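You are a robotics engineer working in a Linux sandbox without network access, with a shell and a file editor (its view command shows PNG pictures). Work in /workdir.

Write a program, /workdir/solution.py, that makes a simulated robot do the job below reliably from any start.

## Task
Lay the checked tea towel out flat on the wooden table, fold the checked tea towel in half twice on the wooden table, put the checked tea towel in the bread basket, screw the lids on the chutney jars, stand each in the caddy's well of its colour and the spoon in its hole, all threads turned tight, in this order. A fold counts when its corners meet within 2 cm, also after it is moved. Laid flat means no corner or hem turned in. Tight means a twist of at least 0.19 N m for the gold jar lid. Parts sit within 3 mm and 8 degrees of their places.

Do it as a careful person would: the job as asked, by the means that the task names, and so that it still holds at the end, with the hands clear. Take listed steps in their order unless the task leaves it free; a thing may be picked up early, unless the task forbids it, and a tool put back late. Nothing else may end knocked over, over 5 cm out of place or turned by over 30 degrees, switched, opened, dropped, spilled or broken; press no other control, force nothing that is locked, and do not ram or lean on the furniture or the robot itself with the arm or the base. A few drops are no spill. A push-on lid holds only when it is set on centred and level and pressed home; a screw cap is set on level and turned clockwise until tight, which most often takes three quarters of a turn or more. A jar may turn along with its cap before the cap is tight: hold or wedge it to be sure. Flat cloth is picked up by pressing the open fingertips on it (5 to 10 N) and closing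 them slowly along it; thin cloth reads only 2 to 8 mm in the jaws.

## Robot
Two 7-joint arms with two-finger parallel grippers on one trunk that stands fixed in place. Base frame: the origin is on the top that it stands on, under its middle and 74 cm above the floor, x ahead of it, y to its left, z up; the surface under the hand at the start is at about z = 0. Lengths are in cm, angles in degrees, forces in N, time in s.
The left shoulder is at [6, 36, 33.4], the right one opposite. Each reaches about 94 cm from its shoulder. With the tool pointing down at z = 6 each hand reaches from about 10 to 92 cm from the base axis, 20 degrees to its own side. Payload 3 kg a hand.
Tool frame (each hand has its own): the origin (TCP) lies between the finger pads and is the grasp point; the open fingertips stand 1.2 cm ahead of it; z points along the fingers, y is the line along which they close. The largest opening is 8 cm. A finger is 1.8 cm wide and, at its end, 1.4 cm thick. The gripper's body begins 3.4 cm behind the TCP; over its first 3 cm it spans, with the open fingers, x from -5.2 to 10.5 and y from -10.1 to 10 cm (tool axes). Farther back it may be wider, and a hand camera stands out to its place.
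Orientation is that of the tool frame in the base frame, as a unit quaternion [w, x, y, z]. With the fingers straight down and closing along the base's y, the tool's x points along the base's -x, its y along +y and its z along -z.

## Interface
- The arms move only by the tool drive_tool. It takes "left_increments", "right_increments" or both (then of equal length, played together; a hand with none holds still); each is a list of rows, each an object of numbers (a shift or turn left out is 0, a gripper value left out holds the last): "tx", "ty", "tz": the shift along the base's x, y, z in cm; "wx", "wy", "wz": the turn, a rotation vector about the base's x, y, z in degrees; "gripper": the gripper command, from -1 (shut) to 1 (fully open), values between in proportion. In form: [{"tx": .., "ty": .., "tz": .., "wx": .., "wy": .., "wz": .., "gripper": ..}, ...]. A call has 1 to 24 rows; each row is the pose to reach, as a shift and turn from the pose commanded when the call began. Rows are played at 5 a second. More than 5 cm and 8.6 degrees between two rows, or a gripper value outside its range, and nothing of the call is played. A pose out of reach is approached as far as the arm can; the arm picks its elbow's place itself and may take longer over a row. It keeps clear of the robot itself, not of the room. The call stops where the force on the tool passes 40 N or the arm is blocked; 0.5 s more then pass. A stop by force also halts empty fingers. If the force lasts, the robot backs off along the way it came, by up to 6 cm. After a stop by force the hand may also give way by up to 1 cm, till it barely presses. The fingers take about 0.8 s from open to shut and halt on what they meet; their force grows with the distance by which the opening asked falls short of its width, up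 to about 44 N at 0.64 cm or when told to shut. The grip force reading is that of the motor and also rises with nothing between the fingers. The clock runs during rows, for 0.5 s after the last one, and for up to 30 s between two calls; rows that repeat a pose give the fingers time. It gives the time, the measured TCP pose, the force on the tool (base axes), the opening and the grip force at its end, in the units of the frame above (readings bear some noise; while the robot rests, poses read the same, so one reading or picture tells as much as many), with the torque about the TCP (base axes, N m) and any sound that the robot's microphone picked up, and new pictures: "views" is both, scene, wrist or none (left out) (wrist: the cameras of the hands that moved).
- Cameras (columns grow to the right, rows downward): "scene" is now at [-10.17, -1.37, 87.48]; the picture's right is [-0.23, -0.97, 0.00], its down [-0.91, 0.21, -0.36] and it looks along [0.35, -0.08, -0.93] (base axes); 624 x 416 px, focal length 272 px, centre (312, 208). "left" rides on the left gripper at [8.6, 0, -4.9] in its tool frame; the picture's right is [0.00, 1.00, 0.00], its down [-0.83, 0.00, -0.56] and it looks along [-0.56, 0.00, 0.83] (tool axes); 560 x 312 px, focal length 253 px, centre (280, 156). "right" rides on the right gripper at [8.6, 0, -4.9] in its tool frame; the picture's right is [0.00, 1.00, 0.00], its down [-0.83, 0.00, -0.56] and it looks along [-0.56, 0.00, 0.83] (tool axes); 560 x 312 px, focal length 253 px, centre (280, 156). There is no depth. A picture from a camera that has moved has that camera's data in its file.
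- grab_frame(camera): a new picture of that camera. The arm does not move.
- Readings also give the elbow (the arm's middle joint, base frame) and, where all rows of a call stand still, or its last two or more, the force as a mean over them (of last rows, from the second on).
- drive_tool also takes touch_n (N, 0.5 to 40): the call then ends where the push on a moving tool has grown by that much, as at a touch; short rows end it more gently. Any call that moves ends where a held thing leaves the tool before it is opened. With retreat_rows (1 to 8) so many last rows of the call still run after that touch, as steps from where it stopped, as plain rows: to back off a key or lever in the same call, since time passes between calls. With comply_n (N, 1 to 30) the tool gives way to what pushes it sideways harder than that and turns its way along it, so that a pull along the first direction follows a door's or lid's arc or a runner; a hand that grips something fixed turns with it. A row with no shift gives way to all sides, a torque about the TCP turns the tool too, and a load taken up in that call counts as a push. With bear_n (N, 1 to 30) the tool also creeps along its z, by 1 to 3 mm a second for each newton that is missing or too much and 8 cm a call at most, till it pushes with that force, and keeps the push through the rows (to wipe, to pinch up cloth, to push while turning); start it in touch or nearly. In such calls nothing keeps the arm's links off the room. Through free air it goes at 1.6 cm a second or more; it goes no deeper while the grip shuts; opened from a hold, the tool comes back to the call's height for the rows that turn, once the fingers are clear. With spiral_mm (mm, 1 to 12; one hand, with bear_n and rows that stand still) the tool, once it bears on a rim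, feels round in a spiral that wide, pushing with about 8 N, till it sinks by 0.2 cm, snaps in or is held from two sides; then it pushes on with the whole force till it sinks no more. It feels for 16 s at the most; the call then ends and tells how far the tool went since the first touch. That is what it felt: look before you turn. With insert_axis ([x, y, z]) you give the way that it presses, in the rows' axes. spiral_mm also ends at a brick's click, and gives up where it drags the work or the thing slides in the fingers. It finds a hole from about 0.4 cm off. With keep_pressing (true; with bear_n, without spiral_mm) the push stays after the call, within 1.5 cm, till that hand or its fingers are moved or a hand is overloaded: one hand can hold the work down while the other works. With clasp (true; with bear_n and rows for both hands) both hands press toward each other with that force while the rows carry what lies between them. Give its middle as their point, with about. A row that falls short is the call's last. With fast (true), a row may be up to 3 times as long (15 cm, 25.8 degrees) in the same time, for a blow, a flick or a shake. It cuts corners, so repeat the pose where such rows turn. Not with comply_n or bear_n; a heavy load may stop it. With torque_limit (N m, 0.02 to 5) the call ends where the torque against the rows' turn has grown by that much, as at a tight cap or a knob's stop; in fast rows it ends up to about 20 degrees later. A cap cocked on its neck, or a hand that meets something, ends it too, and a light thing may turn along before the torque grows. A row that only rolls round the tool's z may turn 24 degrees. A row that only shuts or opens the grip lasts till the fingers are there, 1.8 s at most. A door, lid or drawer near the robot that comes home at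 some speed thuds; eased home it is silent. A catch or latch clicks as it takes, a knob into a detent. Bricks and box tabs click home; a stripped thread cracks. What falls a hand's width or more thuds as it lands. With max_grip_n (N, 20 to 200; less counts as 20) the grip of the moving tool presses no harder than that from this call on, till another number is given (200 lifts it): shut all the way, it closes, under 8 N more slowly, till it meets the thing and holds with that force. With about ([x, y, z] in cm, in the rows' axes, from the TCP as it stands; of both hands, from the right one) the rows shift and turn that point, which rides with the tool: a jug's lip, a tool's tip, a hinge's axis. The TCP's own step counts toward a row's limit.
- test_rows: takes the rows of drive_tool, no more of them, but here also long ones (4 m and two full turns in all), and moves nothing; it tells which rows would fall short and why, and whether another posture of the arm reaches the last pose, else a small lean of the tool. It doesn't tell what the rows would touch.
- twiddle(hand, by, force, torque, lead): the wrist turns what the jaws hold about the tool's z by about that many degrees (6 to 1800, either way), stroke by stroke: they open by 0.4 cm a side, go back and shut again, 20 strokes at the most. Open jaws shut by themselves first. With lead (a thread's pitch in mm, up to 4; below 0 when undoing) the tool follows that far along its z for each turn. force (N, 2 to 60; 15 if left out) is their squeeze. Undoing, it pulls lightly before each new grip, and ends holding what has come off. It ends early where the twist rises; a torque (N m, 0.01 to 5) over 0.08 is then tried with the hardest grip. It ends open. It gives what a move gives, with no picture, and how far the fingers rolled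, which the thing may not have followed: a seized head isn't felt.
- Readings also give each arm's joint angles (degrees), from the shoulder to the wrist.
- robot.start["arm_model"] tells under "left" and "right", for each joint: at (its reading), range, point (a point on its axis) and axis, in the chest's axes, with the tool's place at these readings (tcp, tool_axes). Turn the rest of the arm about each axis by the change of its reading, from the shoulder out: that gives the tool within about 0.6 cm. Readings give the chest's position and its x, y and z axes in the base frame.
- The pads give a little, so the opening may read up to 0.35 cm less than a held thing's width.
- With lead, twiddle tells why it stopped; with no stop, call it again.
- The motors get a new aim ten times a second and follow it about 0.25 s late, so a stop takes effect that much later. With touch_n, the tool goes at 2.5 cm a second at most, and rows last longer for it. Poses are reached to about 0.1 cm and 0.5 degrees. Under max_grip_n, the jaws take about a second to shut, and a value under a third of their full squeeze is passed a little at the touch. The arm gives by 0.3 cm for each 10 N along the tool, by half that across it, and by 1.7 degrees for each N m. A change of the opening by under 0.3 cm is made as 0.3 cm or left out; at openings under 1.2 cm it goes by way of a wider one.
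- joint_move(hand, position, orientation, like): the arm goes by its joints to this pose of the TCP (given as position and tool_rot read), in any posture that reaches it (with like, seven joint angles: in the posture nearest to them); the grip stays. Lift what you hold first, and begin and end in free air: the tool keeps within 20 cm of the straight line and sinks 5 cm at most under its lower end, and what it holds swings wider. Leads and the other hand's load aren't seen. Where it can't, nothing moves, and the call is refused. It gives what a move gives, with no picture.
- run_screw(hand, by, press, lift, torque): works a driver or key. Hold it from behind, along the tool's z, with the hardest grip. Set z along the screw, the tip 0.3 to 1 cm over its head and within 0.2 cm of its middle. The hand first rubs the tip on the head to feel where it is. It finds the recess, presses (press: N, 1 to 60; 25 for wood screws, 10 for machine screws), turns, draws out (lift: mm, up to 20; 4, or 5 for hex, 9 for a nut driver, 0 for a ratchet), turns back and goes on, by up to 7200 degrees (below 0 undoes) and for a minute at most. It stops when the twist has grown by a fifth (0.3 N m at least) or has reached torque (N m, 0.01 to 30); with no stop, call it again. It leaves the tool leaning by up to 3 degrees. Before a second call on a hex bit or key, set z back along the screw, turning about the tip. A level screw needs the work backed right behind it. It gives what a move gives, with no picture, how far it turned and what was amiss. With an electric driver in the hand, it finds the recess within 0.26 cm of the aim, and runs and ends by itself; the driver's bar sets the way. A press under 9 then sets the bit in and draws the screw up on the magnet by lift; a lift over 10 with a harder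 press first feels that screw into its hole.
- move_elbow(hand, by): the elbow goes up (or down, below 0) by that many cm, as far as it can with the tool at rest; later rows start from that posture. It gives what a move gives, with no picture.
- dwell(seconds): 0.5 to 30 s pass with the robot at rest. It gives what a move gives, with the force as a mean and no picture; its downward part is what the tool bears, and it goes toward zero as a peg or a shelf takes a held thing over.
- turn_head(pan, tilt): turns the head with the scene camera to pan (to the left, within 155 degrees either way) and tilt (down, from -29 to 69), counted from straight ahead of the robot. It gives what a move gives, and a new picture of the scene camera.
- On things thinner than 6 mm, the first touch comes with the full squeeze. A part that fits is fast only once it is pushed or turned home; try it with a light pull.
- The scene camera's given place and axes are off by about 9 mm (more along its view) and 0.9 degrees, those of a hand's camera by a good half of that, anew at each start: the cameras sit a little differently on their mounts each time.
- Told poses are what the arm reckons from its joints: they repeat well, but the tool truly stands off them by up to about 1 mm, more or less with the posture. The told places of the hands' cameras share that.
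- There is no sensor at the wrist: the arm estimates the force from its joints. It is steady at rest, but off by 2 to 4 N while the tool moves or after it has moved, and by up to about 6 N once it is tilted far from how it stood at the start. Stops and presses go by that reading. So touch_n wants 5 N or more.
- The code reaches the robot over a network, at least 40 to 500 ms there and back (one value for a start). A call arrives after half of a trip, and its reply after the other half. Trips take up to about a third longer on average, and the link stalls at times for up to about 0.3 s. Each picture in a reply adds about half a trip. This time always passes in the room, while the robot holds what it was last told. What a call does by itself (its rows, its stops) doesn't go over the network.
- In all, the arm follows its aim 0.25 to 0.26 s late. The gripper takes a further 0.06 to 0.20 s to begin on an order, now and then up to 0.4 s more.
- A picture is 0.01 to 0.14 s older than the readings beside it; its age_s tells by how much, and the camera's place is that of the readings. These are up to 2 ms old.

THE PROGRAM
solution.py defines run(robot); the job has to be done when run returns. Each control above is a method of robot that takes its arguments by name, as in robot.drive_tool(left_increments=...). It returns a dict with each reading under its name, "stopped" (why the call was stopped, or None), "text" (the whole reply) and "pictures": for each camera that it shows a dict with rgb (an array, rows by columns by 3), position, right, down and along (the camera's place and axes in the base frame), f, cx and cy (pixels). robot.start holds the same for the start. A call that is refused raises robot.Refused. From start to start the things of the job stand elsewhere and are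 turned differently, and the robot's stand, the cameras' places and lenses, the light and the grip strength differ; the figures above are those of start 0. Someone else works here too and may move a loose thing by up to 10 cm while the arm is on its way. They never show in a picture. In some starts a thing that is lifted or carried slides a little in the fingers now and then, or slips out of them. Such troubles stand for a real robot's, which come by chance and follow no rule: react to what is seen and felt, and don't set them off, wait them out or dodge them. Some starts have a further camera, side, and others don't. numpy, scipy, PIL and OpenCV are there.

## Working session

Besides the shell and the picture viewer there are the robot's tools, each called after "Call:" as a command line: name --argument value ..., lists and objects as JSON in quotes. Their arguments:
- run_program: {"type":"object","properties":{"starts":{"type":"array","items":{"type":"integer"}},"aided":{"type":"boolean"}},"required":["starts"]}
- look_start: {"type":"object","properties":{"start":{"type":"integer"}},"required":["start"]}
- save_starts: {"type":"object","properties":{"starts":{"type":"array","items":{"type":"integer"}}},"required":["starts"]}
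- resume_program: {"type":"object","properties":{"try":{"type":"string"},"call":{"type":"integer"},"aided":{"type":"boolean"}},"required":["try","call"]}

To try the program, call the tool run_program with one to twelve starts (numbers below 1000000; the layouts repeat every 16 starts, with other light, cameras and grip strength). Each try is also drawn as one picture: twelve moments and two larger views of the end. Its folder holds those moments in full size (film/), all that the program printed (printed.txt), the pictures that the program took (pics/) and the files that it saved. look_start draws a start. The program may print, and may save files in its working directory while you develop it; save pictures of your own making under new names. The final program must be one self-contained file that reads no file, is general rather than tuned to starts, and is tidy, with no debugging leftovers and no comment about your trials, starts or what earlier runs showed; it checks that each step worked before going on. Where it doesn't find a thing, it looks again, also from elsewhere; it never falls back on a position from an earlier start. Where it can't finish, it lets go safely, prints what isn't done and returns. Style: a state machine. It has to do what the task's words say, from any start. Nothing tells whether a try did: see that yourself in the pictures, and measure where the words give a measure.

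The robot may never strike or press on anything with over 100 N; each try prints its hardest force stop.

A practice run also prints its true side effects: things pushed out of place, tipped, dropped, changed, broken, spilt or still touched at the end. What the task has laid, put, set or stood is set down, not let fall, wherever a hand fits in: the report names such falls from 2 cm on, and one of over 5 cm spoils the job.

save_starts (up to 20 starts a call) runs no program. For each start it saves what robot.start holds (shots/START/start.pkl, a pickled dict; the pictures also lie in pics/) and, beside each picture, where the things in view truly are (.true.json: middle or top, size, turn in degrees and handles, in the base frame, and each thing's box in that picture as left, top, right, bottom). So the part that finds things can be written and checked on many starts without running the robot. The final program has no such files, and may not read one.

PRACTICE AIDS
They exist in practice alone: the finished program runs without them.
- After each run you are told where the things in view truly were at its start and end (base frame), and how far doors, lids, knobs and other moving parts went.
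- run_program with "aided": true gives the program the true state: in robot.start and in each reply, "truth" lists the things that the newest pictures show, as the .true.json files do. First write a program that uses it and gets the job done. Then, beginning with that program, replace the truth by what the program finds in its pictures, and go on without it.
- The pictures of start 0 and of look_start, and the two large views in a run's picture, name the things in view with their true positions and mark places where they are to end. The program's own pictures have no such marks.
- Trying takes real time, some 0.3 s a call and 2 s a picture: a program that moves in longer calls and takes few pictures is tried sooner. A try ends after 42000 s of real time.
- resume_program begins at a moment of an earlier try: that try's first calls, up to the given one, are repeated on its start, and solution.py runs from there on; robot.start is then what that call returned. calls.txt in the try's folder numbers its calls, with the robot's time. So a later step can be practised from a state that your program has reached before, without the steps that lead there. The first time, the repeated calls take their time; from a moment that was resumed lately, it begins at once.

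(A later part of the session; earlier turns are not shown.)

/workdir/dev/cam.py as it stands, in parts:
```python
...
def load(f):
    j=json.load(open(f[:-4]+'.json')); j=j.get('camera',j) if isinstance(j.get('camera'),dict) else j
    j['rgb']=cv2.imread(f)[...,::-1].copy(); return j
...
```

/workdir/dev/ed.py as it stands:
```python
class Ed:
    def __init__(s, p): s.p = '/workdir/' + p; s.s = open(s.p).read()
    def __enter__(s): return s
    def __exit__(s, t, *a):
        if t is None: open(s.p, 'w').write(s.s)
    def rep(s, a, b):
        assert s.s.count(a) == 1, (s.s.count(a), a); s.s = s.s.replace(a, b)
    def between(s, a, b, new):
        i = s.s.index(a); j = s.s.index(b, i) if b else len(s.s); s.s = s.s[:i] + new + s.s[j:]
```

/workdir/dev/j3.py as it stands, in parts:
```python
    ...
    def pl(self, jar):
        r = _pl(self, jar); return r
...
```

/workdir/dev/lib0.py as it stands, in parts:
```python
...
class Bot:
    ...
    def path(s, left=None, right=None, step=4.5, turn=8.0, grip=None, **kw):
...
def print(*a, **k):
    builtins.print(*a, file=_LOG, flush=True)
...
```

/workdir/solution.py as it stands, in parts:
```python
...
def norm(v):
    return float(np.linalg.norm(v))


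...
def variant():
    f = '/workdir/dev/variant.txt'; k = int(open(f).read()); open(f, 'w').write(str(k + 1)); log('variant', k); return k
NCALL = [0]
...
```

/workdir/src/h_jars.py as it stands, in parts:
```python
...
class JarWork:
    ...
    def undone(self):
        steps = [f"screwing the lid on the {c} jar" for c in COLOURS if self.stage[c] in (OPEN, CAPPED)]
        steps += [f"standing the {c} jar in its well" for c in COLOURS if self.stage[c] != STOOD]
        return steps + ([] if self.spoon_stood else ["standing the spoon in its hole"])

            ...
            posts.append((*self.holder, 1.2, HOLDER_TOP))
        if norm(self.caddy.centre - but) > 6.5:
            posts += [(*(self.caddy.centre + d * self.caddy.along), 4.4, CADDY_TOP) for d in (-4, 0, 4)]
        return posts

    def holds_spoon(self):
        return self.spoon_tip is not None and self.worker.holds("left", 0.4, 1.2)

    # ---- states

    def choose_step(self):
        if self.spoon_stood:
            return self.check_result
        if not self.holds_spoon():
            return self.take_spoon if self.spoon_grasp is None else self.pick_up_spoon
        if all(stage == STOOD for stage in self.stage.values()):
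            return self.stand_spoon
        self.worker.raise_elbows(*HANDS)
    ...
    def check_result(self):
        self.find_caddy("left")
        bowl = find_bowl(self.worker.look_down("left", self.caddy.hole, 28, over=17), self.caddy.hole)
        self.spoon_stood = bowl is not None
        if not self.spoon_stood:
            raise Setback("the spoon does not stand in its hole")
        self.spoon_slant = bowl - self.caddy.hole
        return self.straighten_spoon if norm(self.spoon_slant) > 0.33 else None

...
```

```bash
cd /workdir && cat > /tmp/e.py <<'EOF'
import sys; sys.path.insert(0,'/workdir/dev')
from ed import Ed
with Ed('src/h_jars.py') as e:
    e.rep('''([] if self.spoon_stood else ["standing the spoon in its hole"])''', '''([] if self.spoon_stood and not self.spoon_leans() else ["standing the spoon upright in its hole"])''')
    e.rep('''return self.straighten_spoon if norm(self.spoon_slant) > 0.33 else None''', '''return self.straighten_spoon if self.spoon_leans() else None''')
    e.rep('''    # ---- states
''', '''    def spoon_leans(self):
        return norm(self.spoon_slant) > 0.33

    # ---- states
''')
EOF
python3 /tmp/e.py && cat > dev/tidy.sh <<'EOF'
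#!/bin/bash
cd /workdir; cat src/[a-z]_*.py > solution.py; python3 -m pyflakes solution.py; grep -n -E "\blog\(|\bsee\(|open\(" solution.py | grep -v -E "np.log|wipe_open"; wc -l solution.py; md5sum solution.py
EOF
chmod +x dev/tidy.sh; dev/tidy.sh; cp -r src old/src_191; grep -B6 -A3 SETBACK runs/190_start57/log.txt | cut -c1-200
```

```text
2106 solution.py
850e0f894316adcff8da9bdf25497a4d  solution.py
screw_lid green 114.3 [ 0.25 -0.01]
    noreach r [ 31.  17.   8. 137.  -0.   0.] -> [ 26.  14.  28.  45. -26.   0.] [37, 33, 27, 117, -26, 35, -55] row 3, 4 (row 3: the arm would meet the other arm; short by 3.8 cm and 27.0 degrees; no
    noreach r [ 31.  17.   8. 137.  -0.   0.] -> [ 26.  14.  28.  45. -26.   0.] [37, 33, 27, 117, -26, 35, -55] row 5, 6, 7 (row 5: the arm would meet the other arm; short by 0.7 cm and 2.0 degrees; 
cap_jar red 178.8 [ 0.25 -0.01]
    noreach r [25.  6. 18. 80.  0. -0.] -> [  8.  18.   2. 113.   0.   0.] [40, 0, 26, 144, 0, 36, -14] row 1, 2 (row 1: the arm would meet the other arm; short by 1.8 cm and 3.0 degrees; another post
    noreach r [25.  6. 18. 80.  0. -0.] -> [  8.  18.   2. 103.   0.   0.] [40, 0, 26, 144, 0, 36, -14] row 1, 2 (row 1: the arm would meet the other arm; short by 1.8 cm and 2.0 degrees; another post
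SETBACK cap_jar the fingers did not get down beside the lid
    noreach r [  8.  18.  12. 113.  12.  -0.] -> [ 26.  14.  28.  45. -26.   0.] [69, 17, 18, 138, 1, 16, -29] row 3, 4 (row 3: the arm would meet the other arm; short by 4.0 cm and 14.0 degrees; no c
    noreach r [  8.  18.  12. 113.  12.  -0.] -> [ 26.  14.  28.  45. -26.   0.] [69, 17, 18, 138, 1, 16, -29] row 5 (row 5: the arm would meet the other arm; short by 0.7 cm and 2.0 degrees; no clear
cap_jar red 201.6 [ 0.25 -0.01]
python3.13: No module named pyflakes
```

Call:
run_program --starts '[65,66,67,68,69,70,71,72,73,74,75,76]'

```text
start 65: the program ran to its end; ended at 947 s after 553 calls; force stops 1, the hardest at 40 N; side effects: none; picture: runs/191_start65/film.png
truly, at the start (base frame, cm): checked tea towel middle [22.6, -24.2, 1.8], its own corners [[19.6, -16.6, 0.1], [14.1, -22.2, 2.0], [29.0, -35.4, 0.3], [36.9, -20.6, 0.1]], 31% lying open; wooden table top [36.9, -26.2, 0.0], turned -90.0 degrees; wooden caddy middle [23.9, 1.7, 1.2], turned -74.0 degrees; cilantro chutney jar middle [30.9, 18.0, 3.0], turned -93.0 degrees; tomato chutney jar middle [23.2, 18.5, 3.0], turned -93.0 degrees; chutney spoon middle [19.1, 15.5, 6.3], turned -93.0 degrees; gold jar lid middle [15.4, 18.9, 1.1], turned -93.0 degrees; gold jar lid middle [7.6, 19.4, 1.1], turned -93.0 degrees; leaflet middle [63.5, -19.4, 13.3], turned -84.0 degrees; bread basket middle [16.4, -58.5, 2.0], turned -92.0 degrees
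truly, at the end (base frame, cm): checked tea towel middle [17.8, -59.6, 0.9], its own corners [[26.5, -51.4, 0.8], [26.7, -51.4, 0.6], [26.3, -51.2, 2.0], [26.7, -51.8, 0.9]], 26% lying open; wooden table top [36.9, -26.2, 0.0], turned -90.0 degrees; wooden caddy middle [24.0, 1.6, 1.2], turned -75.0 degrees; tomato chutney jar middle [27.6, 2.5, 3.2], turned 40.0 degrees; chutney spoon middle [24.8, -1.2, 6.5], turned -154.0 degrees; gold jar lid middle [20.5, 0.5, 5.5], turned -6.0 degrees; gold jar lid middle [27.6, 2.5, 5.5], turned 25.0 degrees; bread basket middle [16.4, -58.5, 2.0], turned -92.0 degrees
stand_spoon: stopped in row 6 (left hand): the held thing left the tool
pick_up_spoon: stopped in row 11 (left hand): the force on the tool passed its limit at 40 N (the readings are from after the stop)
The job is done.

start 66: the program ran to its end; ended at 1449 s after 844 calls; force stops 0; side effects: none; picture: runs/191_start66/film.png
truly, at the start (base frame, cm): checked tea towel middle [22.6, -24.2, 1.8], its own corners [[19.6, -16.6, 0.1], [14.1, -22.2, 2.0], [29.0, -35.4, 0.3], [36.9, -20.6, 0.1]], 31% lying open; wooden table top [36.9, -26.2, 0.0], turned -90.0 degrees; bread basket top [21.6, -57.0, 0.5], turned -86.0 degrees; wooden caddy middle [20.5, 4.9, 1.2], turned -80.0 degrees; cilantro chutney jar middle [31.1, 20.7, 3.0], turned -82.0 degrees; tomato chutney jar middle [23.4, 19.6, 3.0], turned -82.0 degrees; chutney spoon middle [19.9, 15.9, 6.3], turned -82.0 degrees; gold jar lid middle [15.6, 18.5, 1.1], turned -82.0 degrees; gold jar lid middle [7.9, 17.4, 1.1], turned -82.0 degrees; leaflet middle [62.4, -21.5, 13.3], turned -91.0 degrees; bread basket middle [21.6, -57.0, 2.0], turned -86.0 degrees
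truly, at the end (base frame, cm): checked tea towel middle [22.3, -57.1, 1.2], its own corners [[30.1, -48.7, 0.8], [30.4, -48.4, 0.7], [31.9, -50.9, 2.2], [30.0, -49.0, 1.0]], 26% lying open; wooden table top [36.9, -26.2, 0.0], turned -90.0 degrees; bread basket top [21.6, -57.0, 0.5], turned -86.0 degrees; wooden caddy middle [20.5, 4.8, 1.2], turned -80.0 degrees; cilantro chutney jar middle [16.8, 4.1, 3.2], turned 53.0 degrees; tomato chutney jar middle [24.2, 5.5, 3.2], turned 62.0 degrees; chutney spoon middle [21.1, 1.9, 6.5], turned -76.0 degrees; gold jar lid middle [16.8, 4.1, 5.5], turned -4.0 degrees; gold jar lid middle [24.2, 5.5, 5.5], turned 38.0 degrees; bread basket middle [21.6, -57.0, 2.0], turned -86.0 degrees; leaflet middle [62.4, -21.5, 13.3], turned -91.0 degrees
choose_step: a jar, a lid or the caddy is not to be seen
choose_step: a jar, a lid or the caddy is not to be seen
choose_step: a jar, a lid or the caddy is not to be seen
choose_step: a jar, a lid or the caddy is not to be seen
choose_step: a jar, a lid or the caddy is not to be seen
choose_step: a jar, a lid or the caddy is not to be seen
choose_step: a jar, a lid or the caddy is not to be seen
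choose_step: a jar, a lid or the caddy is not to be seen
choose_step: a jar, a lid or the caddy is not to be seen
choose_step: a jar, a lid or the caddy is not to be seen
choose_step: a jar, a lid or the caddy is not to be seen
choose_step: a jar, a lid or the caddy is not to be seen
choose_step: a jar, a lid or the caddy is not to be seen
choose_step: a jar, a lid or the caddy is not to be seen
choose_step: a jar, a lid or the caddy is not to be seen
choose_step: a jar, a lid or the caddy is not to be seen
choose_step: a jar, a lid or the caddy is not to be seen
choose_step: a jar, a lid or the caddy is not to be seen
choose_step: a jar, a lid or the caddy is not to be seen
The job is done.

start 67: the program ran to its end; ended at 860 s after 488 calls; force stops 0; side effects: none; picture: runs/191_start67/film.png
truly, at the start (base frame, cm): checked tea towel middle [22.6, -24.2, 1.8], its own corners [[19.6, -16.6, 0.1], [14.1, -22.2, 2.0], [29.0, -35.4, 0.3], [36.9, -20.6, 0.1]], 31% lying open; wooden table top [36.9, -26.2, 0.0], turned -90.0 degrees; wooden caddy middle [20.5, 2.7, 1.2], turned -87.0 degrees; cilantro chutney jar middle [31.0, 18.0, 3.0], turned -86.0 degrees; tomato chutney jar middle [23.2, 17.5, 3.0], turned -86.0 degrees; chutney spoon middle [19.5, 14.1, 6.3], turned -86.0 degrees; gold jar lid middle [15.4, 17.0, 1.1], turned -86.0 degrees; gold jar lid middle [7.7, 16.5, 1.1], turned -86.0 degrees; leaflet middle [65.6, -25.3, 13.3], turned -88.0 degrees; bread basket middle [21.6, -57.3, 2.0], turned -91.0 degrees
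truly, at the end (base frame, cm): checked tea towel middle [23.0, -57.9, 0.9], its own corners [[31.7, -49.4, 0.8], [31.8, -49.5, 0.6], [31.4, -49.8, 1.7], [31.7, -49.9, 0.9]], 26% lying open; wooden table top [36.9, -26.2, 0.0], turned -90.0 degrees; wooden caddy middle [20.7, 2.7, 1.2], turned -87.0 degrees; cilantro chutney jar middle [16.9, 2.5, 3.2], turned 50.0 degrees; tomato chutney jar middle [24.4, 2.8, 3.2], turned 50.0 degrees; chutney spoon middle [20.8, -0.2, 6.5], turned -86.0 degrees; gold jar lid middle [16.9, 2.5, 5.5], turned 132.0 degrees; gold jar lid middle [24.4, 2.8, 5.5], turned 43.0 degrees; bread basket middle [21.6, -57.3, 2.0], turned -91.0 degrees; leaflet middle [65.6, -25.3, 13.3], turned -88.0 degrees
The job is done.

start 68: the program ran to its end; ended at 870 s after 498 calls; force stops 2, the hardest at 40 N; side effects: none; picture: runs/191_start68/film.png
truly, at the start (base frame, cm): checked tea towel middle [22.6, -24.2, 1.8], its own corners [[19.6, -16.6, 0.1], [14.1, -22.2, 2.0], [29.0, -35.4, 0.3], [36.9, -20.6, 0.1]], 31% lying open; wooden table top [36.9, -26.2, 0.0], turned -90.0 degrees; wooden caddy middle [23.6, 2.9, 1.2], turned -89.0 degrees; cilantro chutney jar middle [30.8, 17.1, 3.0], turned -97.0 degrees; tomato chutney jar middle [23.0, 18.1, 3.0], turned -97.0 degrees; chutney spoon middle [18.8, 15.4, 6.3], turned -97.0 degrees; gold jar lid middle [15.3, 19.1, 1.1], turned -97.0 degrees; gold jar lid middle [7.6, 20.1, 1.1], turned -97.0 degrees; leaflet middle [64.7, -18.5, 13.3], turned -90.0 degrees; bread basket middle [20.5, -56.4, 2.0], turned -84.0 degrees
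truly, at the end (base frame, cm): checked tea towel middle [21.9, -57.1, 0.9], its own corners [[29.5, -47.8, 0.8], [29.7, -47.8, 0.6], [29.0, -47.8, 1.7], [29.6, -48.2, 0.9]], 26% lying open; wooden table top [36.9, -26.2, 0.0], turned -90.0 degrees; wooden caddy middle [23.5, 3.0, 1.2], turned -89.0 degrees; cilantro chutney jar middle [19.7, 3.0, 3.2], turned 46.0 degrees; tomato chutney jar middle [27.2, 3.0, 3.2], turned -160.0 degrees; chutney spoon middle [23.5, 0.2, 6.5], turned -88.0 degrees; gold jar lid middle [19.7, 3.0, 5.5], turned 1.0 degrees; gold jar lid middle [27.2, 3.0, 5.5], turned 178.0 degrees; bread basket middle [20.5, -56.4, 2.0], turned -84.0 degrees
The job is done.

start 69: the program ran to its end; ended at 865 s after 541 calls; force stops 0; side effects: none; picture: runs/191_start69/film.png
truly, at the start (base frame, cm): checked tea towel middle [22.6, -24.2, 1.8], its own corners [[19.6, -16.6, 0.1], [14.1, -22.2, 2.0], [29.0, -35.4, 0.3], [36.9, -20.6, 0.1]], 31% lying open; wooden table top [36.9, -26.2, 0.0], turned -90.0 degrees; wooden caddy middle [19.7, 2.0, 1.2], turned -118.0 degrees; cilantro chutney jar middle [31.1, 17.5, 3.0], turned -90.0 degrees; tomato chutney jar middle [23.3, 17.5, 3.0], turned -90.0 degrees; chutney spoon middle [19.4, 14.3, 6.3], turned -90.0 degrees; gold jar lid middle [15.5, 17.5, 1.1], turned -90.0 degrees; gold jar lid middle [7.7, 17.5, 1.1], turned -90.0 degrees; leaflet middle [63.0, -19.5, 13.3], turned -85.0 degrees; bread basket middle [17.9, -57.8, 2.0], turned -83.0 degrees
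truly, at the end (base frame, cm): checked tea towel middle [18.7, -58.5, 0.9], its own corners [[26.2, -49.5, 0.8], [26.2, -49.3, 0.6], [26.2, -49.0, 1.3], [26.3, -49.6, 0.9]], 26% lying open; wooden table top [36.9, -26.2, 0.0], turned -90.0 degrees; wooden caddy middle [19.8, 1.9, 1.2], turned -118.0 degrees; cilantro chutney jar middle [16.6, 3.6, 3.2], turned 44.0 degrees; tomato chutney jar middle [23.1, 0.1, 3.2], turned 47.0 degrees; chutney spoon middle [18.4, -0.7, 6.5], turned -111.0 degrees; gold jar lid middle [16.6, 3.6, 5.5], turned -3.0 degrees; gold jar lid middle [23.1, 0.1, 5.5], turned 28.0 degrees; bread basket middle [17.9, -57.8, 2.0], turned -83.0 degrees
smooth: there is no room for the hand at the towel
The job is done.

start 70: the program ran to its end; ended at 810 s after 488 calls; force stops 0; side effects: none; picture: runs/191_start70/film.png
truly, at the start (base frame, cm): checked tea towel middle [22.6, -24.2, 1.8], its own corners [[19.6, -16.6, 0.1], [14.1, -22.2, 2.0], [29.0, -35.4, 0.3], [36.9, -20.6, 0.1]], 31% lying open; wooden table top [36.9, -26.2, 0.0], turned -90.0 degrees; wooden caddy middle [20.6, 4.2, 1.2], turned -80.0 degrees; cilantro chutney jar middle [31.3, 18.7, 3.0], turned -92.0 degrees; tomato chutney jar middle [23.5, 18.9, 3.0], turned -92.0 degrees; chutney spoon middle [19.5, 15.8, 6.3], turned -92.0 degrees; gold jar lid middle [15.7, 19.1, 1.1], turned -92.0 degrees; gold jar lid middle [7.9, 19.3, 1.1], turned -92.0 degrees; leaflet middle [63.0, -21.8, 13.3], turned -87.0 degrees; bread basket middle [22.2, -57.5, 2.0], turned -87.0 degrees
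truly, at the end (base frame, cm): checked tea towel middle [23.2, -58.4, 0.9], its own corners [[31.0, -49.5, 0.8], [31.3, -49.4, 0.6], [30.9, -49.3, 2.0], [31.2, -49.3, 0.8]], 26% lying open; wooden table top [36.9, -26.2, 0.0], turned -90.0 degrees; wooden caddy middle [20.6, 4.2, 1.2], turned -80.0 degrees; cilantro chutney jar middle [16.8, 3.6, 3.2], turned 47.0 degrees; tomato chutney jar middle [24.2, 4.9, 3.2], turned 45.0 degrees; chutney spoon middle [21.1, 1.4, 6.5], turned -75.0 degrees; gold jar lid middle [16.8, 3.6, 5.5], turned -2.0 degrees; gold jar lid middle [24.2, 4.9, 5.5], turned 28.0 degrees; bread basket middle [22.2, -57.5, 2.0], turned -87.0 degrees; leaflet middle [63.0, -21.8, 13.3], turned -87.0 degrees
The job is done.

start 71: the program ran to its end; ended at 2562 s after 1359 calls; force stops 0; side effects: none; picture: runs/191_start71/film.png
truly, at the start (base frame, cm): checked tea towel middle [22.6, -24.2, 1.8], its own corners [[19.6, -16.6, 0.1], [14.1, -22.2, 2.0], [29.0, -35.4, 0.3], [36.9, -20.6, 0.1]], 31% lying open; wooden table top [36.9, -26.2, 0.0], turned -90.0 degrees; bread basket top [18.5, -58.3, 0.5], turned -86.0 degrees; wooden caddy middle [18.1, 4.0, 1.2], turned -104.0 degrees; cilantro chutney jar middle [30.9, 20.2, 3.0], turned -84.0 degrees; tomato chutney jar middle [23.2, 19.4, 3.0], turned -84.0 degrees; chutney spoon middle [19.6, 15.8, 6.3], turned -84.0 degrees; gold jar lid middle [15.4, 18.5, 1.1], turned -84.0 degrees; gold jar lid middle [7.7, 17.6, 1.1], turned -84.0 degrees; leaflet middle [64.2, -19.4, 13.3], turned -94.0 degrees; bread basket middle [18.5, -58.3, 2.0], turned -86.0 degrees
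truly, at the end (base frame, cm): checked tea towel middle [20.3, -58.4, 1.1], its own corners [[28.5, -50.7, 0.7], [28.9, -50.8, 0.6], [28.1, -50.1, 1.4], [28.7, -51.2, 0.8]], 25% lying open; wooden table top [36.9, -26.2, 0.0], turned -90.0 degrees; bread basket top [18.5, -58.3, 0.5], turned -86.0 degrees; wooden caddy middle [18.1, 4.0, 1.2], turned -104.0 degrees; cilantro chutney jar middle [27.6, 19.5, 3.0], turned -120.0 degrees; tomato chutney jar middle [20.4, 19.8, 3.0], turned -81.0 degrees; chutney spoon middle [19.4, 16.3, 6.4], turned -80.0 degrees; gold jar lid middle [27.8, 18.3, 6.3], turned -102.0 degrees; gold jar lid middle [7.7, 18.0, 1.1], turned -83.0 degrees; bread basket middle [18.5, -58.3, 2.0], turned -86.0 degrees
cap_jar: stopped in row 10 (right hand): the held thing left the tool
Not done: screwing the lid on the green jar; screwing the lid on the red jar; standing the green jar in its well; standing the red jar in its well; standing the spoon upright in its hole.

start 72: the program ran to its end; ended at 850 s after 491 calls; force stops 0; side effects: none; picture: runs/191_start72/film.png
truly, at the start (base frame, cm): checked tea towel middle [22.6, -24.2, 1.8], its own corners [[19.6, -16.6, 0.1], [14.1, -22.2, 2.0], [29.0, -35.4, 0.3], [36.9, -20.6, 0.1]], 31% lying open; wooden table top [36.9, -26.2, 0.0], turned -90.0 degrees; bread basket top [20.0, -59.3, 0.5], turned -90.0 degrees; wooden caddy middle [23.3, 1.8, 1.2], turned -78.0 degrees; cilantro chutney jar middle [31.3, 21.7, 3.0], turned -84.0 degrees; tomato chutney jar middle [23.5, 20.9, 3.0], turned -84.0 degrees; chutney spoon middle [19.9, 17.3, 6.3], turned -84.0 degrees; gold jar lid middle [15.7, 20.1, 1.1], turned -84.0 degrees; gold jar lid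 middle [8.0, 19.3, 1.1], turned -84.0 degrees; leaflet middle [65.6, -23.4, 13.3], turned -94.0 degrees; bread basket middle [20.0, -59.3, 2.0], turned -90.0 degrees
truly, at the end (base frame, cm): checked tea towel middle [21.4, -60.1, 0.9], its own corners [[29.6, -51.4, 0.8], [29.8, -51.4, 0.6], [29.6, -51.5, 1.6], [30.1, -51.6, 0.9]], 26% lying open; wooden table top [36.9, -26.2, 0.0], turned -90.0 degrees; bread basket top [20.0, -59.3, 0.5], turned -90.0 degrees; wooden caddy middle [23.3, 1.8, 1.2], turned -78.0 degrees; cilantro chutney jar middle [19.7, 1.0, 3.2], turned 53.0 degrees; tomato chutney jar middle [26.9, 2.5, 3.2], turned 58.0 degrees; chutney spoon middle [23.9, -1.1, 6.5], turned -75.0 degrees; gold jar lid middle [19.7, 1.0, 5.5], turned -8.0 degrees; gold jar lid middle [26.9, 2.5, 5.5], turned 35.0 degrees; bread basket middle [20.0, -59.3, 2.0], turned -90.0 degrees; leaflet middle [65.6, -23.4, 13.3], turned -94.0 degrees
The job is done.

start 73: the program ran to its end; ended at 1624 s after 1295 calls; force stops 2, the hardest at 48 N; side effects: none; picture: runs/191_start73/film.png
truly, at the start (base frame, cm): checked tea towel middle [22.6, -24.2, 1.8], its own corners [[19.6, -16.6, 0.1], [14.1, -22.2, 2.0], [29.0, -35.4, 0.3], [36.9, -20.6, 0.1]], 31% lying open; wooden table top [36.9, -26.2, 0.0], turned -90.0 degrees; bread basket top [21.0, -57.7, 0.5], turned -86.0 degrees; wooden caddy middle [20.8, 2.0, 1.2], turned -101.0 degrees; cilantro chutney jar middle [31.1, 17.5, 3.0], turned -90.0 degrees; tomato chutney jar middle [23.3, 17.5, 3.0], turned -90.0 degrees; chutney spoon middle [19.4, 14.3, 6.3], turned -90.0 degrees; gold jar lid middle [15.5, 17.5, 1.1], turned -90.0 degrees; gold jar lid middle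 [7.7, 17.5, 1.1], turned -90.0 degrees; leaflet middle [63.1, -25.7, 13.3], turned -81.0 degrees; bread basket middle [21.0, -57.7, 2.0], turned -86.0 degrees
truly, at the end (base frame, cm): checked tea towel middle [22.4, -58.3, 0.9], its own corners [[30.5, -49.3, 1.0], [30.4, -49.1, 0.9], [30.0, -49.6, 2.0], [30.4, -49.8, 1.3]], 26% lying open; wooden table top [36.9, -26.2, 0.0], turned -90.0 degrees; bread basket top [21.0, -57.7, 0.5], turned -86.0 degrees; wooden caddy middle [19.7, 2.0, 1.2], turned -102.0 degrees; cilantro chutney jar middle [31.1, 17.4, 3.0], turned 52.0 degrees; tomato chutney jar middle [28.5, 10.1, 2.7], turned 11.0 degrees; chutney spoon middle [19.6, 14.5, 6.3], turned -85.0 degrees; gold jar lid middle [31.1, 17.4, 5.3], turned -2.0 degrees; gold jar lid middle [28.9, 7.8, 2.7], turned 11.0 degrees; bread basket middle [21.0, -57.7, 2.0], turned -86.0 degrees; leaflet middle [63.1, -25.7, 13.3], turned -81.0 degrees
lay_flat: the towel could not be pinched
stand_jar: stopped in row 6 (right hand): the held thing left the tool
cap_jar: the lid is no longer where it was
choose_step: a jar, a lid or the caddy is not to be seen
screw_lid: the fingertips did not meet the lid
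choose_step: a jar, a lid or the caddy is not to be seen
choose_step: a jar, a lid or the caddy is not to be seen
choose_step: a jar, a lid or the caddy is not to be seen
choose_step: a jar, a lid or the caddy is not to be seen
choose_step: a jar, a lid or the caddy is not to be seen
choose_step: a jar, a lid or the caddy is not to be seen
choose_step: a jar, a lid or the caddy is not to be seen
choose_step: a jar, a lid or the caddy is not to be seen
choose_step: a jar, a lid or the caddy is not to be seen
choose_step: a jar, a lid or the caddy is not to be seen
choose_step: a jar, a lid or the caddy is not to be seen
choose_step: a jar, a lid or the caddy is not to be seen
choose_step: a jar, a lid or the caddy is not to be seen
choose_step: a jar, a lid or the caddy is not to be seen
choose_step: a jar, a lid or the caddy is not to be seen
choose_step: a jar, a lid or the caddy is not to be seen
choose_step: a jar, a lid or the caddy is not to be seen
choose_step: a jar, a lid or the caddy is not to be seen
choose_step: a jar, a lid or the caddy is not to be seen
choose_step: a jar, a lid or the caddy is not to be seen
choose_step: a jar, a lid or the caddy is not to be seen
choose_step: a jar, a lid or the caddy is not to be seen
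choose_step: a jar, a lid or the caddy is not to be seen
choose_step: a jar, a lid or the caddy is not to be seen
choose_step: a jar, a lid or the caddy is not to be seen
Not done: screwing the lid on the red jar; standing the green jar in its well; standing the red jar in its well; standing the spoon upright in its hole.

start 74: the program ran to its end; ended at 891 s after 488 calls; force stops 1, the hardest at 40 N; side effects: none; picture: runs/191_start74/film.png
truly, at the start (base frame, cm): checked tea towel middle [22.6, -24.2, 1.8], its own corners [[19.6, -16.6, 0.1], [14.1, -22.2, 2.0], [29.0, -35.4, 0.3], [36.9, -20.6, 0.1]], 31% lying open; wooden table top [36.9, -26.2, 0.0], turned -90.0 degrees; wooden caddy middle [24.1, 3.7, 1.2], turned -100.0 degrees; cilantro chutney jar middle [31.3, 16.7, 3.0], turned -95.0 degrees; tomato chutney jar middle [23.5, 17.3, 3.0], turned -95.0 degrees; chutney spoon middle [19.3, 14.5, 6.3], turned -95.0 degrees; gold jar lid middle [15.7, 18.0, 1.1], turned -95.0 degrees; gold jar lid middle [8.0, 18.6, 1.1], turned -95.0 degrees; leaflet middle [66.2, -22.7, 13.3], turned -88.0 degrees; bread basket middle [21.6, -58.2, 2.0], turned -94.0 degrees
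truly, at the end (base frame, cm): checked tea towel middle [23.1, -59.1, 0.9], its own corners [[32.4, -51.3, 0.9], [32.5, -51.2, 0.7], [31.7, -51.0, 1.7], [32.1, -51.5, 1.0]], 26% lying open; wooden table top [36.9, -26.2, 0.0], turned -90.0 degrees; wooden caddy middle [24.2, 3.8, 1.2], turned -100.0 degrees; cilantro chutney jar middle [20.6, 4.4, 3.2], turned 47.0 degrees; tomato chutney jar middle [27.9, 3.2, 3.2], turned 48.0 degrees; chutney spoon middle [23.8, 0.9, 6.5], turned -95.0 degrees; gold jar lid middle [20.6, 4.4, 5.5], turned -8.0 degrees; gold jar lid middle [27.9, 3.2, 5.5], turned 25.0 degrees; bread basket middle [21.6, -58.2, 2.0], turned -94.0 degrees
The job is done.

start 75: the program ran to its end; ended at 863 s after 515 calls; force stops 0; side effects: none; picture: runs/191_start75/film.png
truly, at the start (base frame, cm): checked tea towel middle [22.6, -24.2, 1.8], its own corners [[19.6, -16.6, 0.1], [14.1, -22.2, 2.0], [29.0, -35.4, 0.3], [36.9, -20.6, 0.1]], 31% lying open; wooden table top [36.9, -26.2, 0.0], turned -90.0 degrees; bread basket top [20.9, -57.5, 0.5], turned -90.0 degrees; wooden caddy middle [23.4, 5.2, 1.2], turned -102.0 degrees; cilantro chutney jar middle [31.3, 18.0, 3.0], turned -89.0 degrees; tomato chutney jar middle [23.5, 18.0, 3.0], turned -89.0 degrees; chutney spoon middle [19.6, 14.7, 6.3], turned -89.0 degrees; gold jar lid middle [15.7, 17.9, 1.1], turned -89.0 degrees; gold jar lid middle [7.9, 17.8, 1.1], turned -89.0 degrees; leaflet middle [65.8, -23.5, 13.3], turned -91.0 degrees; bread basket middle [20.9, -57.5, 2.0], turned -90.0 degrees
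truly, at the end (base frame, cm): checked tea towel middle [21.8, -58.2, 0.9], its own corners [[30.7, -50.1, 0.8], [30.9, -49.9, 0.6], [30.2, -50.3, 1.9], [30.5, -50.1, 1.0]], 26% lying open; wooden table top [36.9, -26.2, 0.0], turned -90.0 degrees; bread basket top [20.9, -57.5, 0.5], turned -90.0 degrees; wooden caddy middle [23.5, 5.2, 1.2], turned -102.0 degrees; cilantro chutney jar middle [19.9, 6.0, 3.2], turned 46.0 degrees; tomato chutney jar middle [27.2, 4.4, 3.2], turned 45.0 degrees; chutney spoon middle [22.9, 2.4, 6.5], turned -102.0 degrees; gold jar lid middle [19.9, 6.0, 5.5], turned -1.0 degrees; gold jar lid middle [27.2, 4.4, 5.5], turned 30.0 degrees; bread basket middle [20.9, -57.5, 2.0], turned -90.0 degrees; leaflet middle [65.8, -23.5, 13.3], turned -91.0 degrees
The job is done.

start 76: the program ran to its end; ended at 1294 s after 1100 calls; force stops 0; side effects: none; picture: runs/191_start76/film.png
truly, at the start (base frame, cm): checked tea towel middle [22.6, -24.2, 1.8], its own corners [[19.6, -16.6, 0.1], [14.1, -22.2, 2.0], [29.0, -35.4, 0.3], [36.9, -20.6, 0.1]], 31% lying open; wooden table top [36.9, -26.2, 0.0], turned -90.0 degrees; cilantro chutney jar middle [31.1, 17.5, 3.0], turned -90.0 degrees; tomato chutney jar middle [23.3, 17.5, 3.0], turned -90.0 degrees; bread basket middle [22.8, -56.3, 2.0], turned -83.0 degrees; leaflet middle [65.8, -21.2, 13.3], turned -92.0 degrees
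truly, at the end (base frame, cm): checked tea towel middle [24.3, -57.1, 0.9], its own corners [[32.0, -47.9, 0.8], [32.2, -47.7, 0.6], [31.7, -47.7, 1.6], [32.3, -48.1, 0.9]], 26% lying open; wooden table top [36.9, -26.2, 0.0], turned -90.0 degrees; cilantro chutney jar middle [31.0, 17.4, 3.0], turned 46.0 degrees; chutney spoon middle [50.2, 30.5, 0.4], turned 151.0 degrees; gold jar lid middle [31.0, 17.4, 5.3], turned -4.0 degrees; bread basket middle [22.8, -56.3, 2.0], turned -83.0 degrees
stand_jar: stopped in row 1 (left hand): the held thing left the tool
choose_step: a jar, a lid or the caddy is not to be seen
choose_step: a jar, a lid or the caddy is not to be seen
choose_step: a jar, a lid or the caddy is not to be seen
choose_step: a jar, a lid or the caddy is not to be seen
choose_step: a jar, a lid or the caddy is not to be seen
choose_step: a jar, a lid or the caddy is not to be seen
choose_step: a jar, a lid or the caddy is not to be seen
choose_step: a jar, a lid or the caddy is not to be seen
choose_step: a jar, a lid or the caddy is not to be seen
choose_step: a jar, a lid or the caddy is not to be seen
choose_step: a jar, a lid or the caddy is not to be seen
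choose_step: a jar, a lid or the caddy is not to be seen
choose_step: a jar, a lid or the caddy is not to be seen
choose_step: a jar, a lid or the caddy is not to be seen
choose_step: a jar, a lid or the caddy is not to be seen
choose_step: a jar, a lid or the caddy is not to be seen
choose_step: a jar, a lid or the caddy is not to be seen
choose_step: a jar, a lid or the caddy is not to be seen
choose_step: a jar, a lid or the caddy is not to be seen
choose_step: a jar, a lid or the caddy is not to be seen
choose_step: a jar, a lid or the caddy is not to be seen
choose_step: a jar, a lid or the caddy is not to be seen
choose_step: a jar, a lid or the caddy is not to be seen
choose_step: a jar, a lid or the caddy is not to be seen
choose_step: a jar, a lid or the caddy is not to be seen
choose_step: a jar, a lid or the caddy is not to be seen
choose_step: a jar, a lid or the caddy is not to be seen
Not done: standing the green jar in its well; standing the red jar in its well; standing the spoon upright in its hole.
```

```bash
cd /workdir; md5sum solution.py; ls runs/191_start76; ls runs/191_start76/pics | wc -l; ls runs/191_start76/pics | sed -n 1,6p; head -c 600 runs/191_start76/calls.txt; echo; grep -n -i "left the tool" runs/191_start7[136]/calls.txt runs/191_start65/calls.txt | cut -c1-250; cat dev/mont.py; ls dev
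```

```text
850e0f894316adcff8da9bdf25497a4d  solution.py
calls.txt
film
film.png
pics
printed.txt
solution.py
408
000_left.json
000_left.png
000_right.json
000_right.png
000_scene.json
000_scene.png
1 3.6 s drive_tool
2 3.8 s test_rows
3 7.8 s drive_tool
4 7.9 s grab_frame
5 8.2 s test_rows
6 11.6 s drive_tool
7 11.7 s grab_frame
8 11.9 s test_rows
9 14.1 s drive_tool
10 14.2 s grab_frame
11 14.4 s test_rows
12 16.0 s drive_tool
13 16.1 s grab_frame
14 16.3 s test_rows
15 18.9 s drive_tool
16 19.0 s grab_frame
17 19.2 s test_rows
18 21.6 s drive_tool
19 21.8 s grab_frame
20 22.0 s test_rows
21 24.0 s drive_tool
22 24.1 s grab_frame
23 24.3 s test_rows
24 28.1 s drive_tool
25 29.0 s move_elbow
26 29.1 s test_rows
27 32.7 s drive_tool
28 32.8 s grab_frame
29 33.0 s test_rows
30 36.4 s drive
import sys, cv2, numpy as np
# usage: mont.py out cols scale files...
out, cols, sc = sys.argv[1], int(sys.argv[2]), float(sys.argv[3])
ims=[]
for f in sys.argv[4:]:
    im=cv2.imread(f); im=cv2.resize(im,None,fx=sc,fy=sc,interpolation=cv2.INTER_CUBIC if sc>1 else cv2.INTER_AREA)
    cv2.putText(im,'/'.join(f.split('/')[-3::2])[-34:],(3,12),0,0.4,(255,255,0),1); ims.append(im)
H=max(i.shape[0] for i in ims); W=max(i.shape[1] for i in ims)
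ims=[cv2.copyMakeBorder(i,0,H-i.shape[0],0,W-i.shape[1],0) for i in ims]
while len(ims)%cols: ims.append(np.zeros_like(ims[0]))
cv2.imwrite(out,np.vstack([np.hstack(ims[i:i+cols]) for i in range(0,len(ims),cols)]))
build.sh
c1.py
cam.py
clib.py
data.py
dbg.py
drag.py
e1.py
e2.py
e3.py
ed.py
env.py
f2.py
f2pics.py
f3.py
f4.py
f5.py
f6.py
f7.py
f8.py
f9.py
fb.sh
first.py
flib.py
fold.py
full.py
g1.py
g2.py
h6.pkl
j1.py
j2.py
j3.py
j4.py
k1.py
k2.py
kin.py
l.sh
l6.pkl
last.sh
leaf.py
lg.sh
lib0.py
lid.py
lid2.py
ls.sh
m2.py
m3.py
m6.pkl
mont.py
montr.py
mv.py
o.sh
p.sh
r.sh
r1.py
r2.py
r3.py
r4.py
r5.py
rb.sh
reach.py
resume.txt
sc.py
seq.py
shelf.py
shots.py
side.py
slib.py
spy.py
t1.py
t10.py
t11.py
t11lib.py
t12.py
t13.py
t14.py
t15.py
t16.py
t17.py
t18.py
t19.py
t2.py
t20.py
t21.py
t22.py
t22lib.py
t23.py
t24.py
t25.py
t26.py
t27.py
t28.py
t29.py
t3.py
t4.py
t5.py
t6.py
t7.py
t8.py
t9.py
tidy.sh
tp.py
trail.py
turn.py
v1.py
v10.py
v2.py
v20.py
v21.py
v22.py
v23.py
v24.py
v25.py
v3.py
v4.py
v5.py
v6.py
v7.py
v8.py
v9.py
variant.txt
x1.py
zoom.py
```

View /workdir/runs/191_start76/film.png

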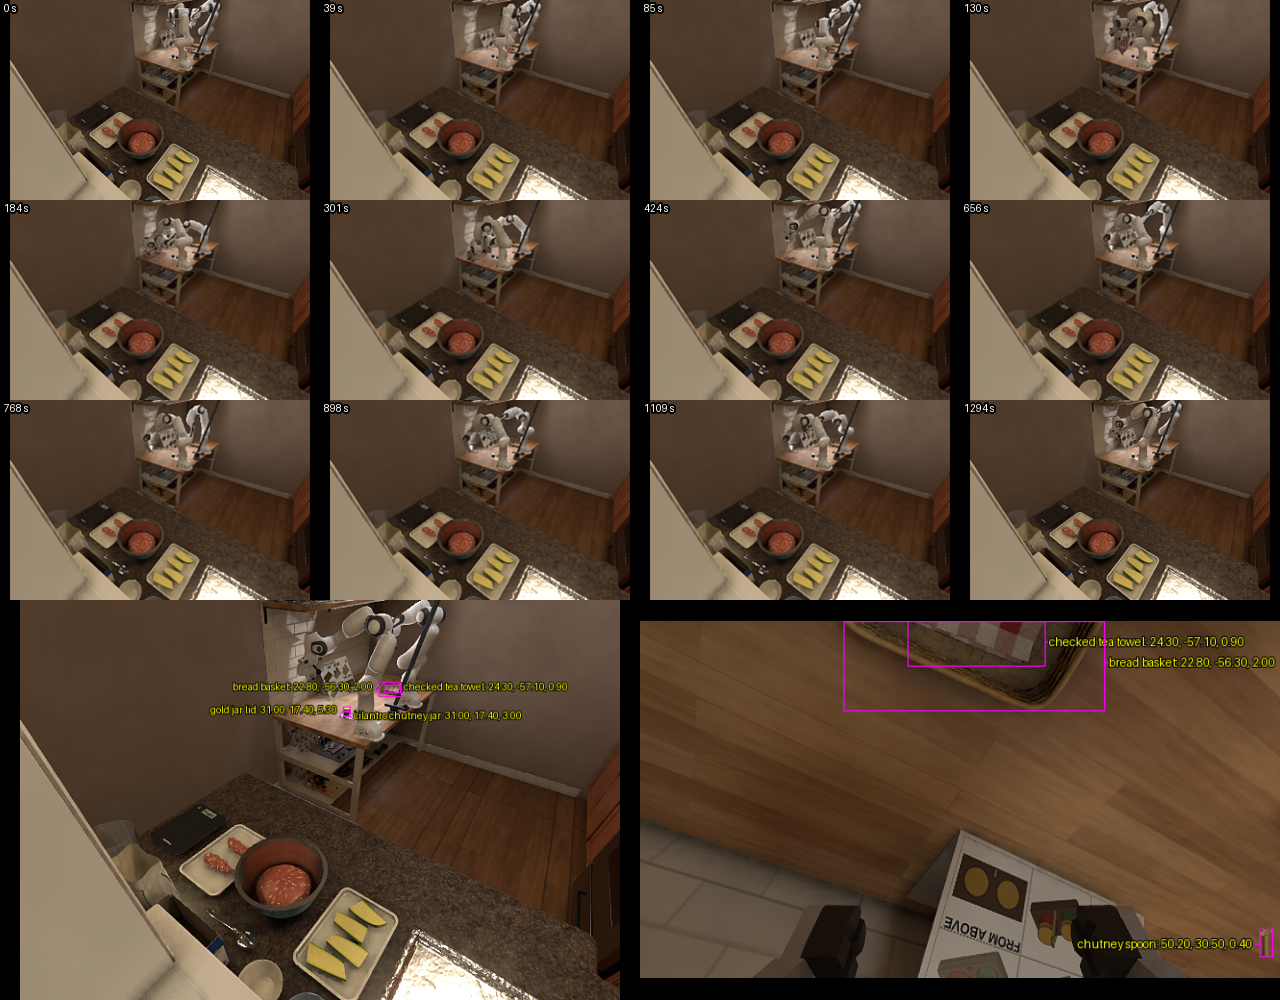

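```bash
cd /workdir && python3 - <<'EOF'
import glob,json,os
for s in (76,):
    fs=sorted(glob.glob(f'runs/191_start{s}/pics/*.json'))
    for f in fs[34:72]:
        j=json.load(open(f)); print(os.path.basename(f), {k:(v if k!='position' else [round(x) for x in v]) for k,v in j.items() if k in('time_s','position')}, end=' | ')
    print(j.keys())
EOF
cat dev/data.py | head -40
```

```text
1044_right.json {'position': [22, 10, 36]} | 1047_right.json {'position': [28, 1, 36]} | 1054_right.json {'position': [29, 17, 36]} | 1057_right.json {'position': [18, 5, 36]} | 1060_right.json {'position': [40, 10, 36]} | 1065_right.json {'position': [22, 10, 36]} | 1068_right.json {'position': [28, 1, 36]} | 1075_right.json {'position': [29, 17, 36]} | 1078_right.json {'position': [18, 5, 36]} | 1081_right.json {'position': [40, 10, 36]} | 1086_right.json {'position': [22, 10, 36]} | 1089_right.json {'position': [28, 1, 36]} | 1096_right.json {'position': [29, 17, 36]} | 1099_right.json {'position': [18, 5, 36]} | 1102_right.json {'position': [40, 10, 36]} | 1108_right.json {'position': [22, 10, 36]} | 1111_right.json {'position': [28, 1, 36]} | 1118_right.json {'position': [29, 17, 36]} | 1121_right.json {'position': [18, 5, 36]} | 1124_right.json {'position': [40, 10, 36]} | 1129_right.json {'position': [22, 10, 36]} | 1132_right.json {'position': [28, 1, 36]} | 1139_right.json {'position': [29, 17, 36]} | 1142_right.json {'position': [18, 5, 36]} | 1145_right.json {'position': [40, 10, 36]} | 117_right.json {'position': [46, 14, 32]} | 120_right.json {'position': [54, 6, 19]} | 139_left.json {'position': [50, 29, 47]} | 142_left.json {'position': [55, 38, 18]} | 166_left.json {'position': [50, 29, 47]} | 173_left.json {'position': [43, 54, 18]} | 174_right.json {'position': [49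, 1, 18]} | 196_left.json {'position': [50, 29, 47]} | 205_left.json {'position': [50, 29, 47]} | 212_left.json {'position': [45, 56, 17]} | 220_left.json {'position': [48, 56, 19]} | 221_right.json {'position': [48, 5, 21]} | 243_left.json {'position': [50, 29, 47]} | dict_keys(['position', 'right', 'down', 'along', 'f', 'cx', 'cy', 'age_s'])
import json,pickle,glob,os,re,numpy as np,cv2
def pics(d):
    """[(name, picture dict, truth list)]"""
    times={int(l.split()[0]):float(l.split()[1]) for l in open(d+'/calls.txt') if l[0].isdigit()}
    T=pickle.load(open(d+'/truth.pkl','rb')) if os.path.exists(d+'/truth.pkl') else None
    out=[]
    for f in sorted(glob.glob(d+'/pics/*.png')):
        n=os.path.basename(f)[:-4]; k=int(n.split('_')[0])
        if k==0: continue
        j=json.load(open(f[:-4]+'.json')); j['rgb']=cv2.imread(f)[...,::-1].copy()
        out.append([n,j,None,k])
    if T:
        G=[t[1] for t in T if t[0] is None]
        if len(G)==len(out)-1 and len(out)>10: G.insert(10,G[9])
        for o,g in zip(out,G): o[2]=g
    return [o[:3] for o in out]
def grid(ims,cols,out,labels=None):
    h=max(i.shape[0] for i in ims); w=max(i.shape[1] for i in ims); R=(len(ims)+cols-1)//cols
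    M=np.zeros((R*h,cols*w,3),np.uint8)
    for k,i in enumerate(ims):
        if i.ndim==2: i=np.dstack([i]*3)
        i=np.ascontiguousarray(np.clip(i,0,255).astype(np.uint8)[...,::-1])
        if labels: cv2.putText(i,str(labels[k]),(2,11),0,.4,(255,255,0))
        M[k//cols*h:k//cols*h+i.shape[0],k%cols*w:k%cols*w+i.shape[1]]=i
    cv2.imwrite(out,M)
```

```bash
cd /workdir && cat > dev/pl.py <<'EOF'
import glob,json,os,sys
# pl.py rundir from to : list the pictures between two calls
d='runs/'+sys.argv[1]; a,b=int(sys.argv[2]),int(sys.argv[3])
T={int(l.split()[0]):float(l.split()[1]) for l in open(d+'/calls.txt') if l[0].isdigit()}
fs=sorted(glob.glob(d+'/pics/*.json'),key=lambda f:int(os.path.basename(f).split('_')[0]))
for f in fs:
    n=os.path.basename(f)[:-5]; k=int(n.split('_')[0])
    if a<=k<=b: print(n, 't%d'%T.get(k,0), [round(x) for x in json.load(open(f))['position']], end=' | ')
print()
EOF
for s in 76 71 73 66; do echo == $s; python3 dev/pl.py 191_start$s 290 520; done
```

```text
== 76
294_left t505 [56, 45, 36] | 303_left t525 [56, 45, 36] | 311_left t536 [57, 41, 36] | 319_left t544 [56, 45, 36] | 329_right t560 [25, -55, 42] | 344_right t576 [11, -66, 37] | 352_right t587 [23, -56, 42] | 358_left t595 [22, 10, 36] | 361_left t602 [22, 10, 36] | 364_left t608 [19, 8, 26] | 371_left t624 [20, 14, 25] | 381_right t644 [22, 10, 36] | 386_right t650 [22, 13, 16] | 396_right t660 [31, 18, 21] | 404_right t665 [31, 17, 21] | 440_right t733 [22, 10, 36] | 450_right t741 [11, 9, 14] | 459_right t752 [23, 18, 21] | 467_right t768 [23, 18, 21] | 503_right t827 [22, 10, 36] | 506_right t832 [22, 3, 24] | 509_right t833 [23, 18, 21] | 
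== 71
305_right t556 [7, -67, 37] | 312_right t566 [18, -58, 42] | 318_left t571 [22, 10, 36] | 321_left t576 [22, 10, 36] | 325_left t582 [19, 9, 26] | 331_left t589 [20, 16, 25] | 337_right t614 [22, 10, 36] | 342_right t623 [23, 15, 16] | 352_right t644 [31, 20, 21] | 361_right t663 [22, 10, 36] | 366_right t675 [47, 18, 16] | 376_right t696 [31, 20, 21] | 386_right t713 [31, 20, 21] | 430_right t789 [31, 20, 21] | 454_right t844 [31, 20, 21] | 460_right t854 [35, 12, 20] | 469_right t873 [31, 20, 21] | 477_right t889 [31, 20, 21] | 
== 73
300_left t562 [50, 29, 47] | 306_left t569 [44, 54, 18] | 307_right t572 [49, 1, 18] | 332_left t622 [50, 29, 47] | 341_left t639 [50, 29, 47] | 349_left t650 [50, 29, 47] | 358_left t669 [50, 29, 47] | 364_left t679 [45, 57, 17] | 373_left t706 [47, 57, 19] | 374_right t708 [48, 5, 21] | 396_left t749 [50, 29, 47] | 405_left t765 [43, 41, 36] | 414_left t780 [46, 47, 36] | 429_left t820 [56, 45, 36] | 437_left t831 [55, 45, 36] | 445_left t840 [56, 41, 36] | 454_left t855 [56, 45, 36] | 463_right t867 [25, -55, 42] | 478_right t890 [9, -67, 37] | 485_right t902 [21, -58, 42] | 491_left t912 [22, 10, 36] | 495_left t924 [22, 10, 36] | 498_left t930 [18, 8, 26] | 504_left t943 [20, 14, 25] | 511_right t951 [22, 10, 36] | 517_right t962 [22, 12, 16] | 
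== 66
291_left t627 [56, 45, 36] | 300_right t645 [25, -55, 42] | 316_right t673 [10, -66, 37] | 323_right t685 [21, -57, 42] | 329_left t699 [22, 10, 36] | 332_left t706 [22, 10, 36] | 336_left t717 [20, 10, 26] | 342_left t732 [20, 16, 25] | 348_right t744 [22, 10, 36] | 354_right t754 [23, 15, 16] | 363_right t762 [31, 21, 21] | 371_right t771 [31, 21, 21] | 403_right t825 [22, 10, 36] | 406_right t836 [28, 1, 36] | 413_right t853 [29, 17, 36] | 416_right t860 [18, 5, 36] | 427_right t879 [11, 9, 14] | 436_right t890 [22, 18, 21] | 444_right t900 [23, 20, 21] | 476_right t941 [22, 10, 36] | 479_right t944 [28, 1, 36] | 482_right t949 [29, 17, 36] | 485_right t953 [18, 5, 36] | 488_right t957 [40, 10, 36] | 493_right t963 [22, 10, 36] | 496_right t966 [28, 1, 36] | 500_right t973 [29, 17, 36] | 503_right t976 [18, 5, 36] | 506_right t981 [40, 10, 36] | 511_right t986 [22, 10, 36] | 514_right t992 [28, 1, 36] | 517_right t995 [29, 17, 36] | 520_right t998 [18, 5, 36] | 
```

```bash
cd /workdir && python3 dev/pl.py 191_start76 509 580; python3 dev/pl.py 191_start73 640 760; P=runs/191_start; python3 dev/mont.py /tmp/m.png 3 1 ${P}66/pics/{403,416,476}_right.png ${P}71/pics/{352,361,366,376,386,430}_right.png ${P}76/pics/{1044,1047,1054}_right.png
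```

```text
509_right t833 [23, 18, 21] | 532_left t868 [55, 32, 36] | 535_left t871 [61, 37, 24] | 538_left t873 [56, 45, 24] | 555_left t883 [55, 32, 36] | 558_left t886 [47, 33, 24] | 561_left t889 [55, 29, 24] | 576_right t898 [22, 10, 36] | 579_right t900 [28, 1, 36] | 
652_right t1142 [22, 10, 36] | 656_right t1149 [28, 1, 36] | 663_right t1160 [29, 17, 36] | 666_right t1162 [18, 5, 36] | 671_right t1164 [28, -1, 18] | 676_right t1170 [22, 10, 36] | 679_right t1173 [28, 1, 36] | 686_right t1176 [29, 17, 36] | 689_right t1178 [18, 5, 36] | 692_right t1181 [40, 10, 36] | 697_right t1184 [22, 10, 36] | 700_right t1187 [25, 7, 21] | 721_right t1199 [22, 9, 35] | 724_right t1202 [28, 1, 36] | 731_right t1210 [29, 17, 36] | 734_right t1210 [18, 5, 36] | 737_right t1212 [40, 10, 36] | 746_right t1216 [22, 10, 36] | 749_right t1220 [28, 1, 36] | 756_right t1227 [29, 17, 36] | 759_right t1227 [18, 5, 36] | 
```

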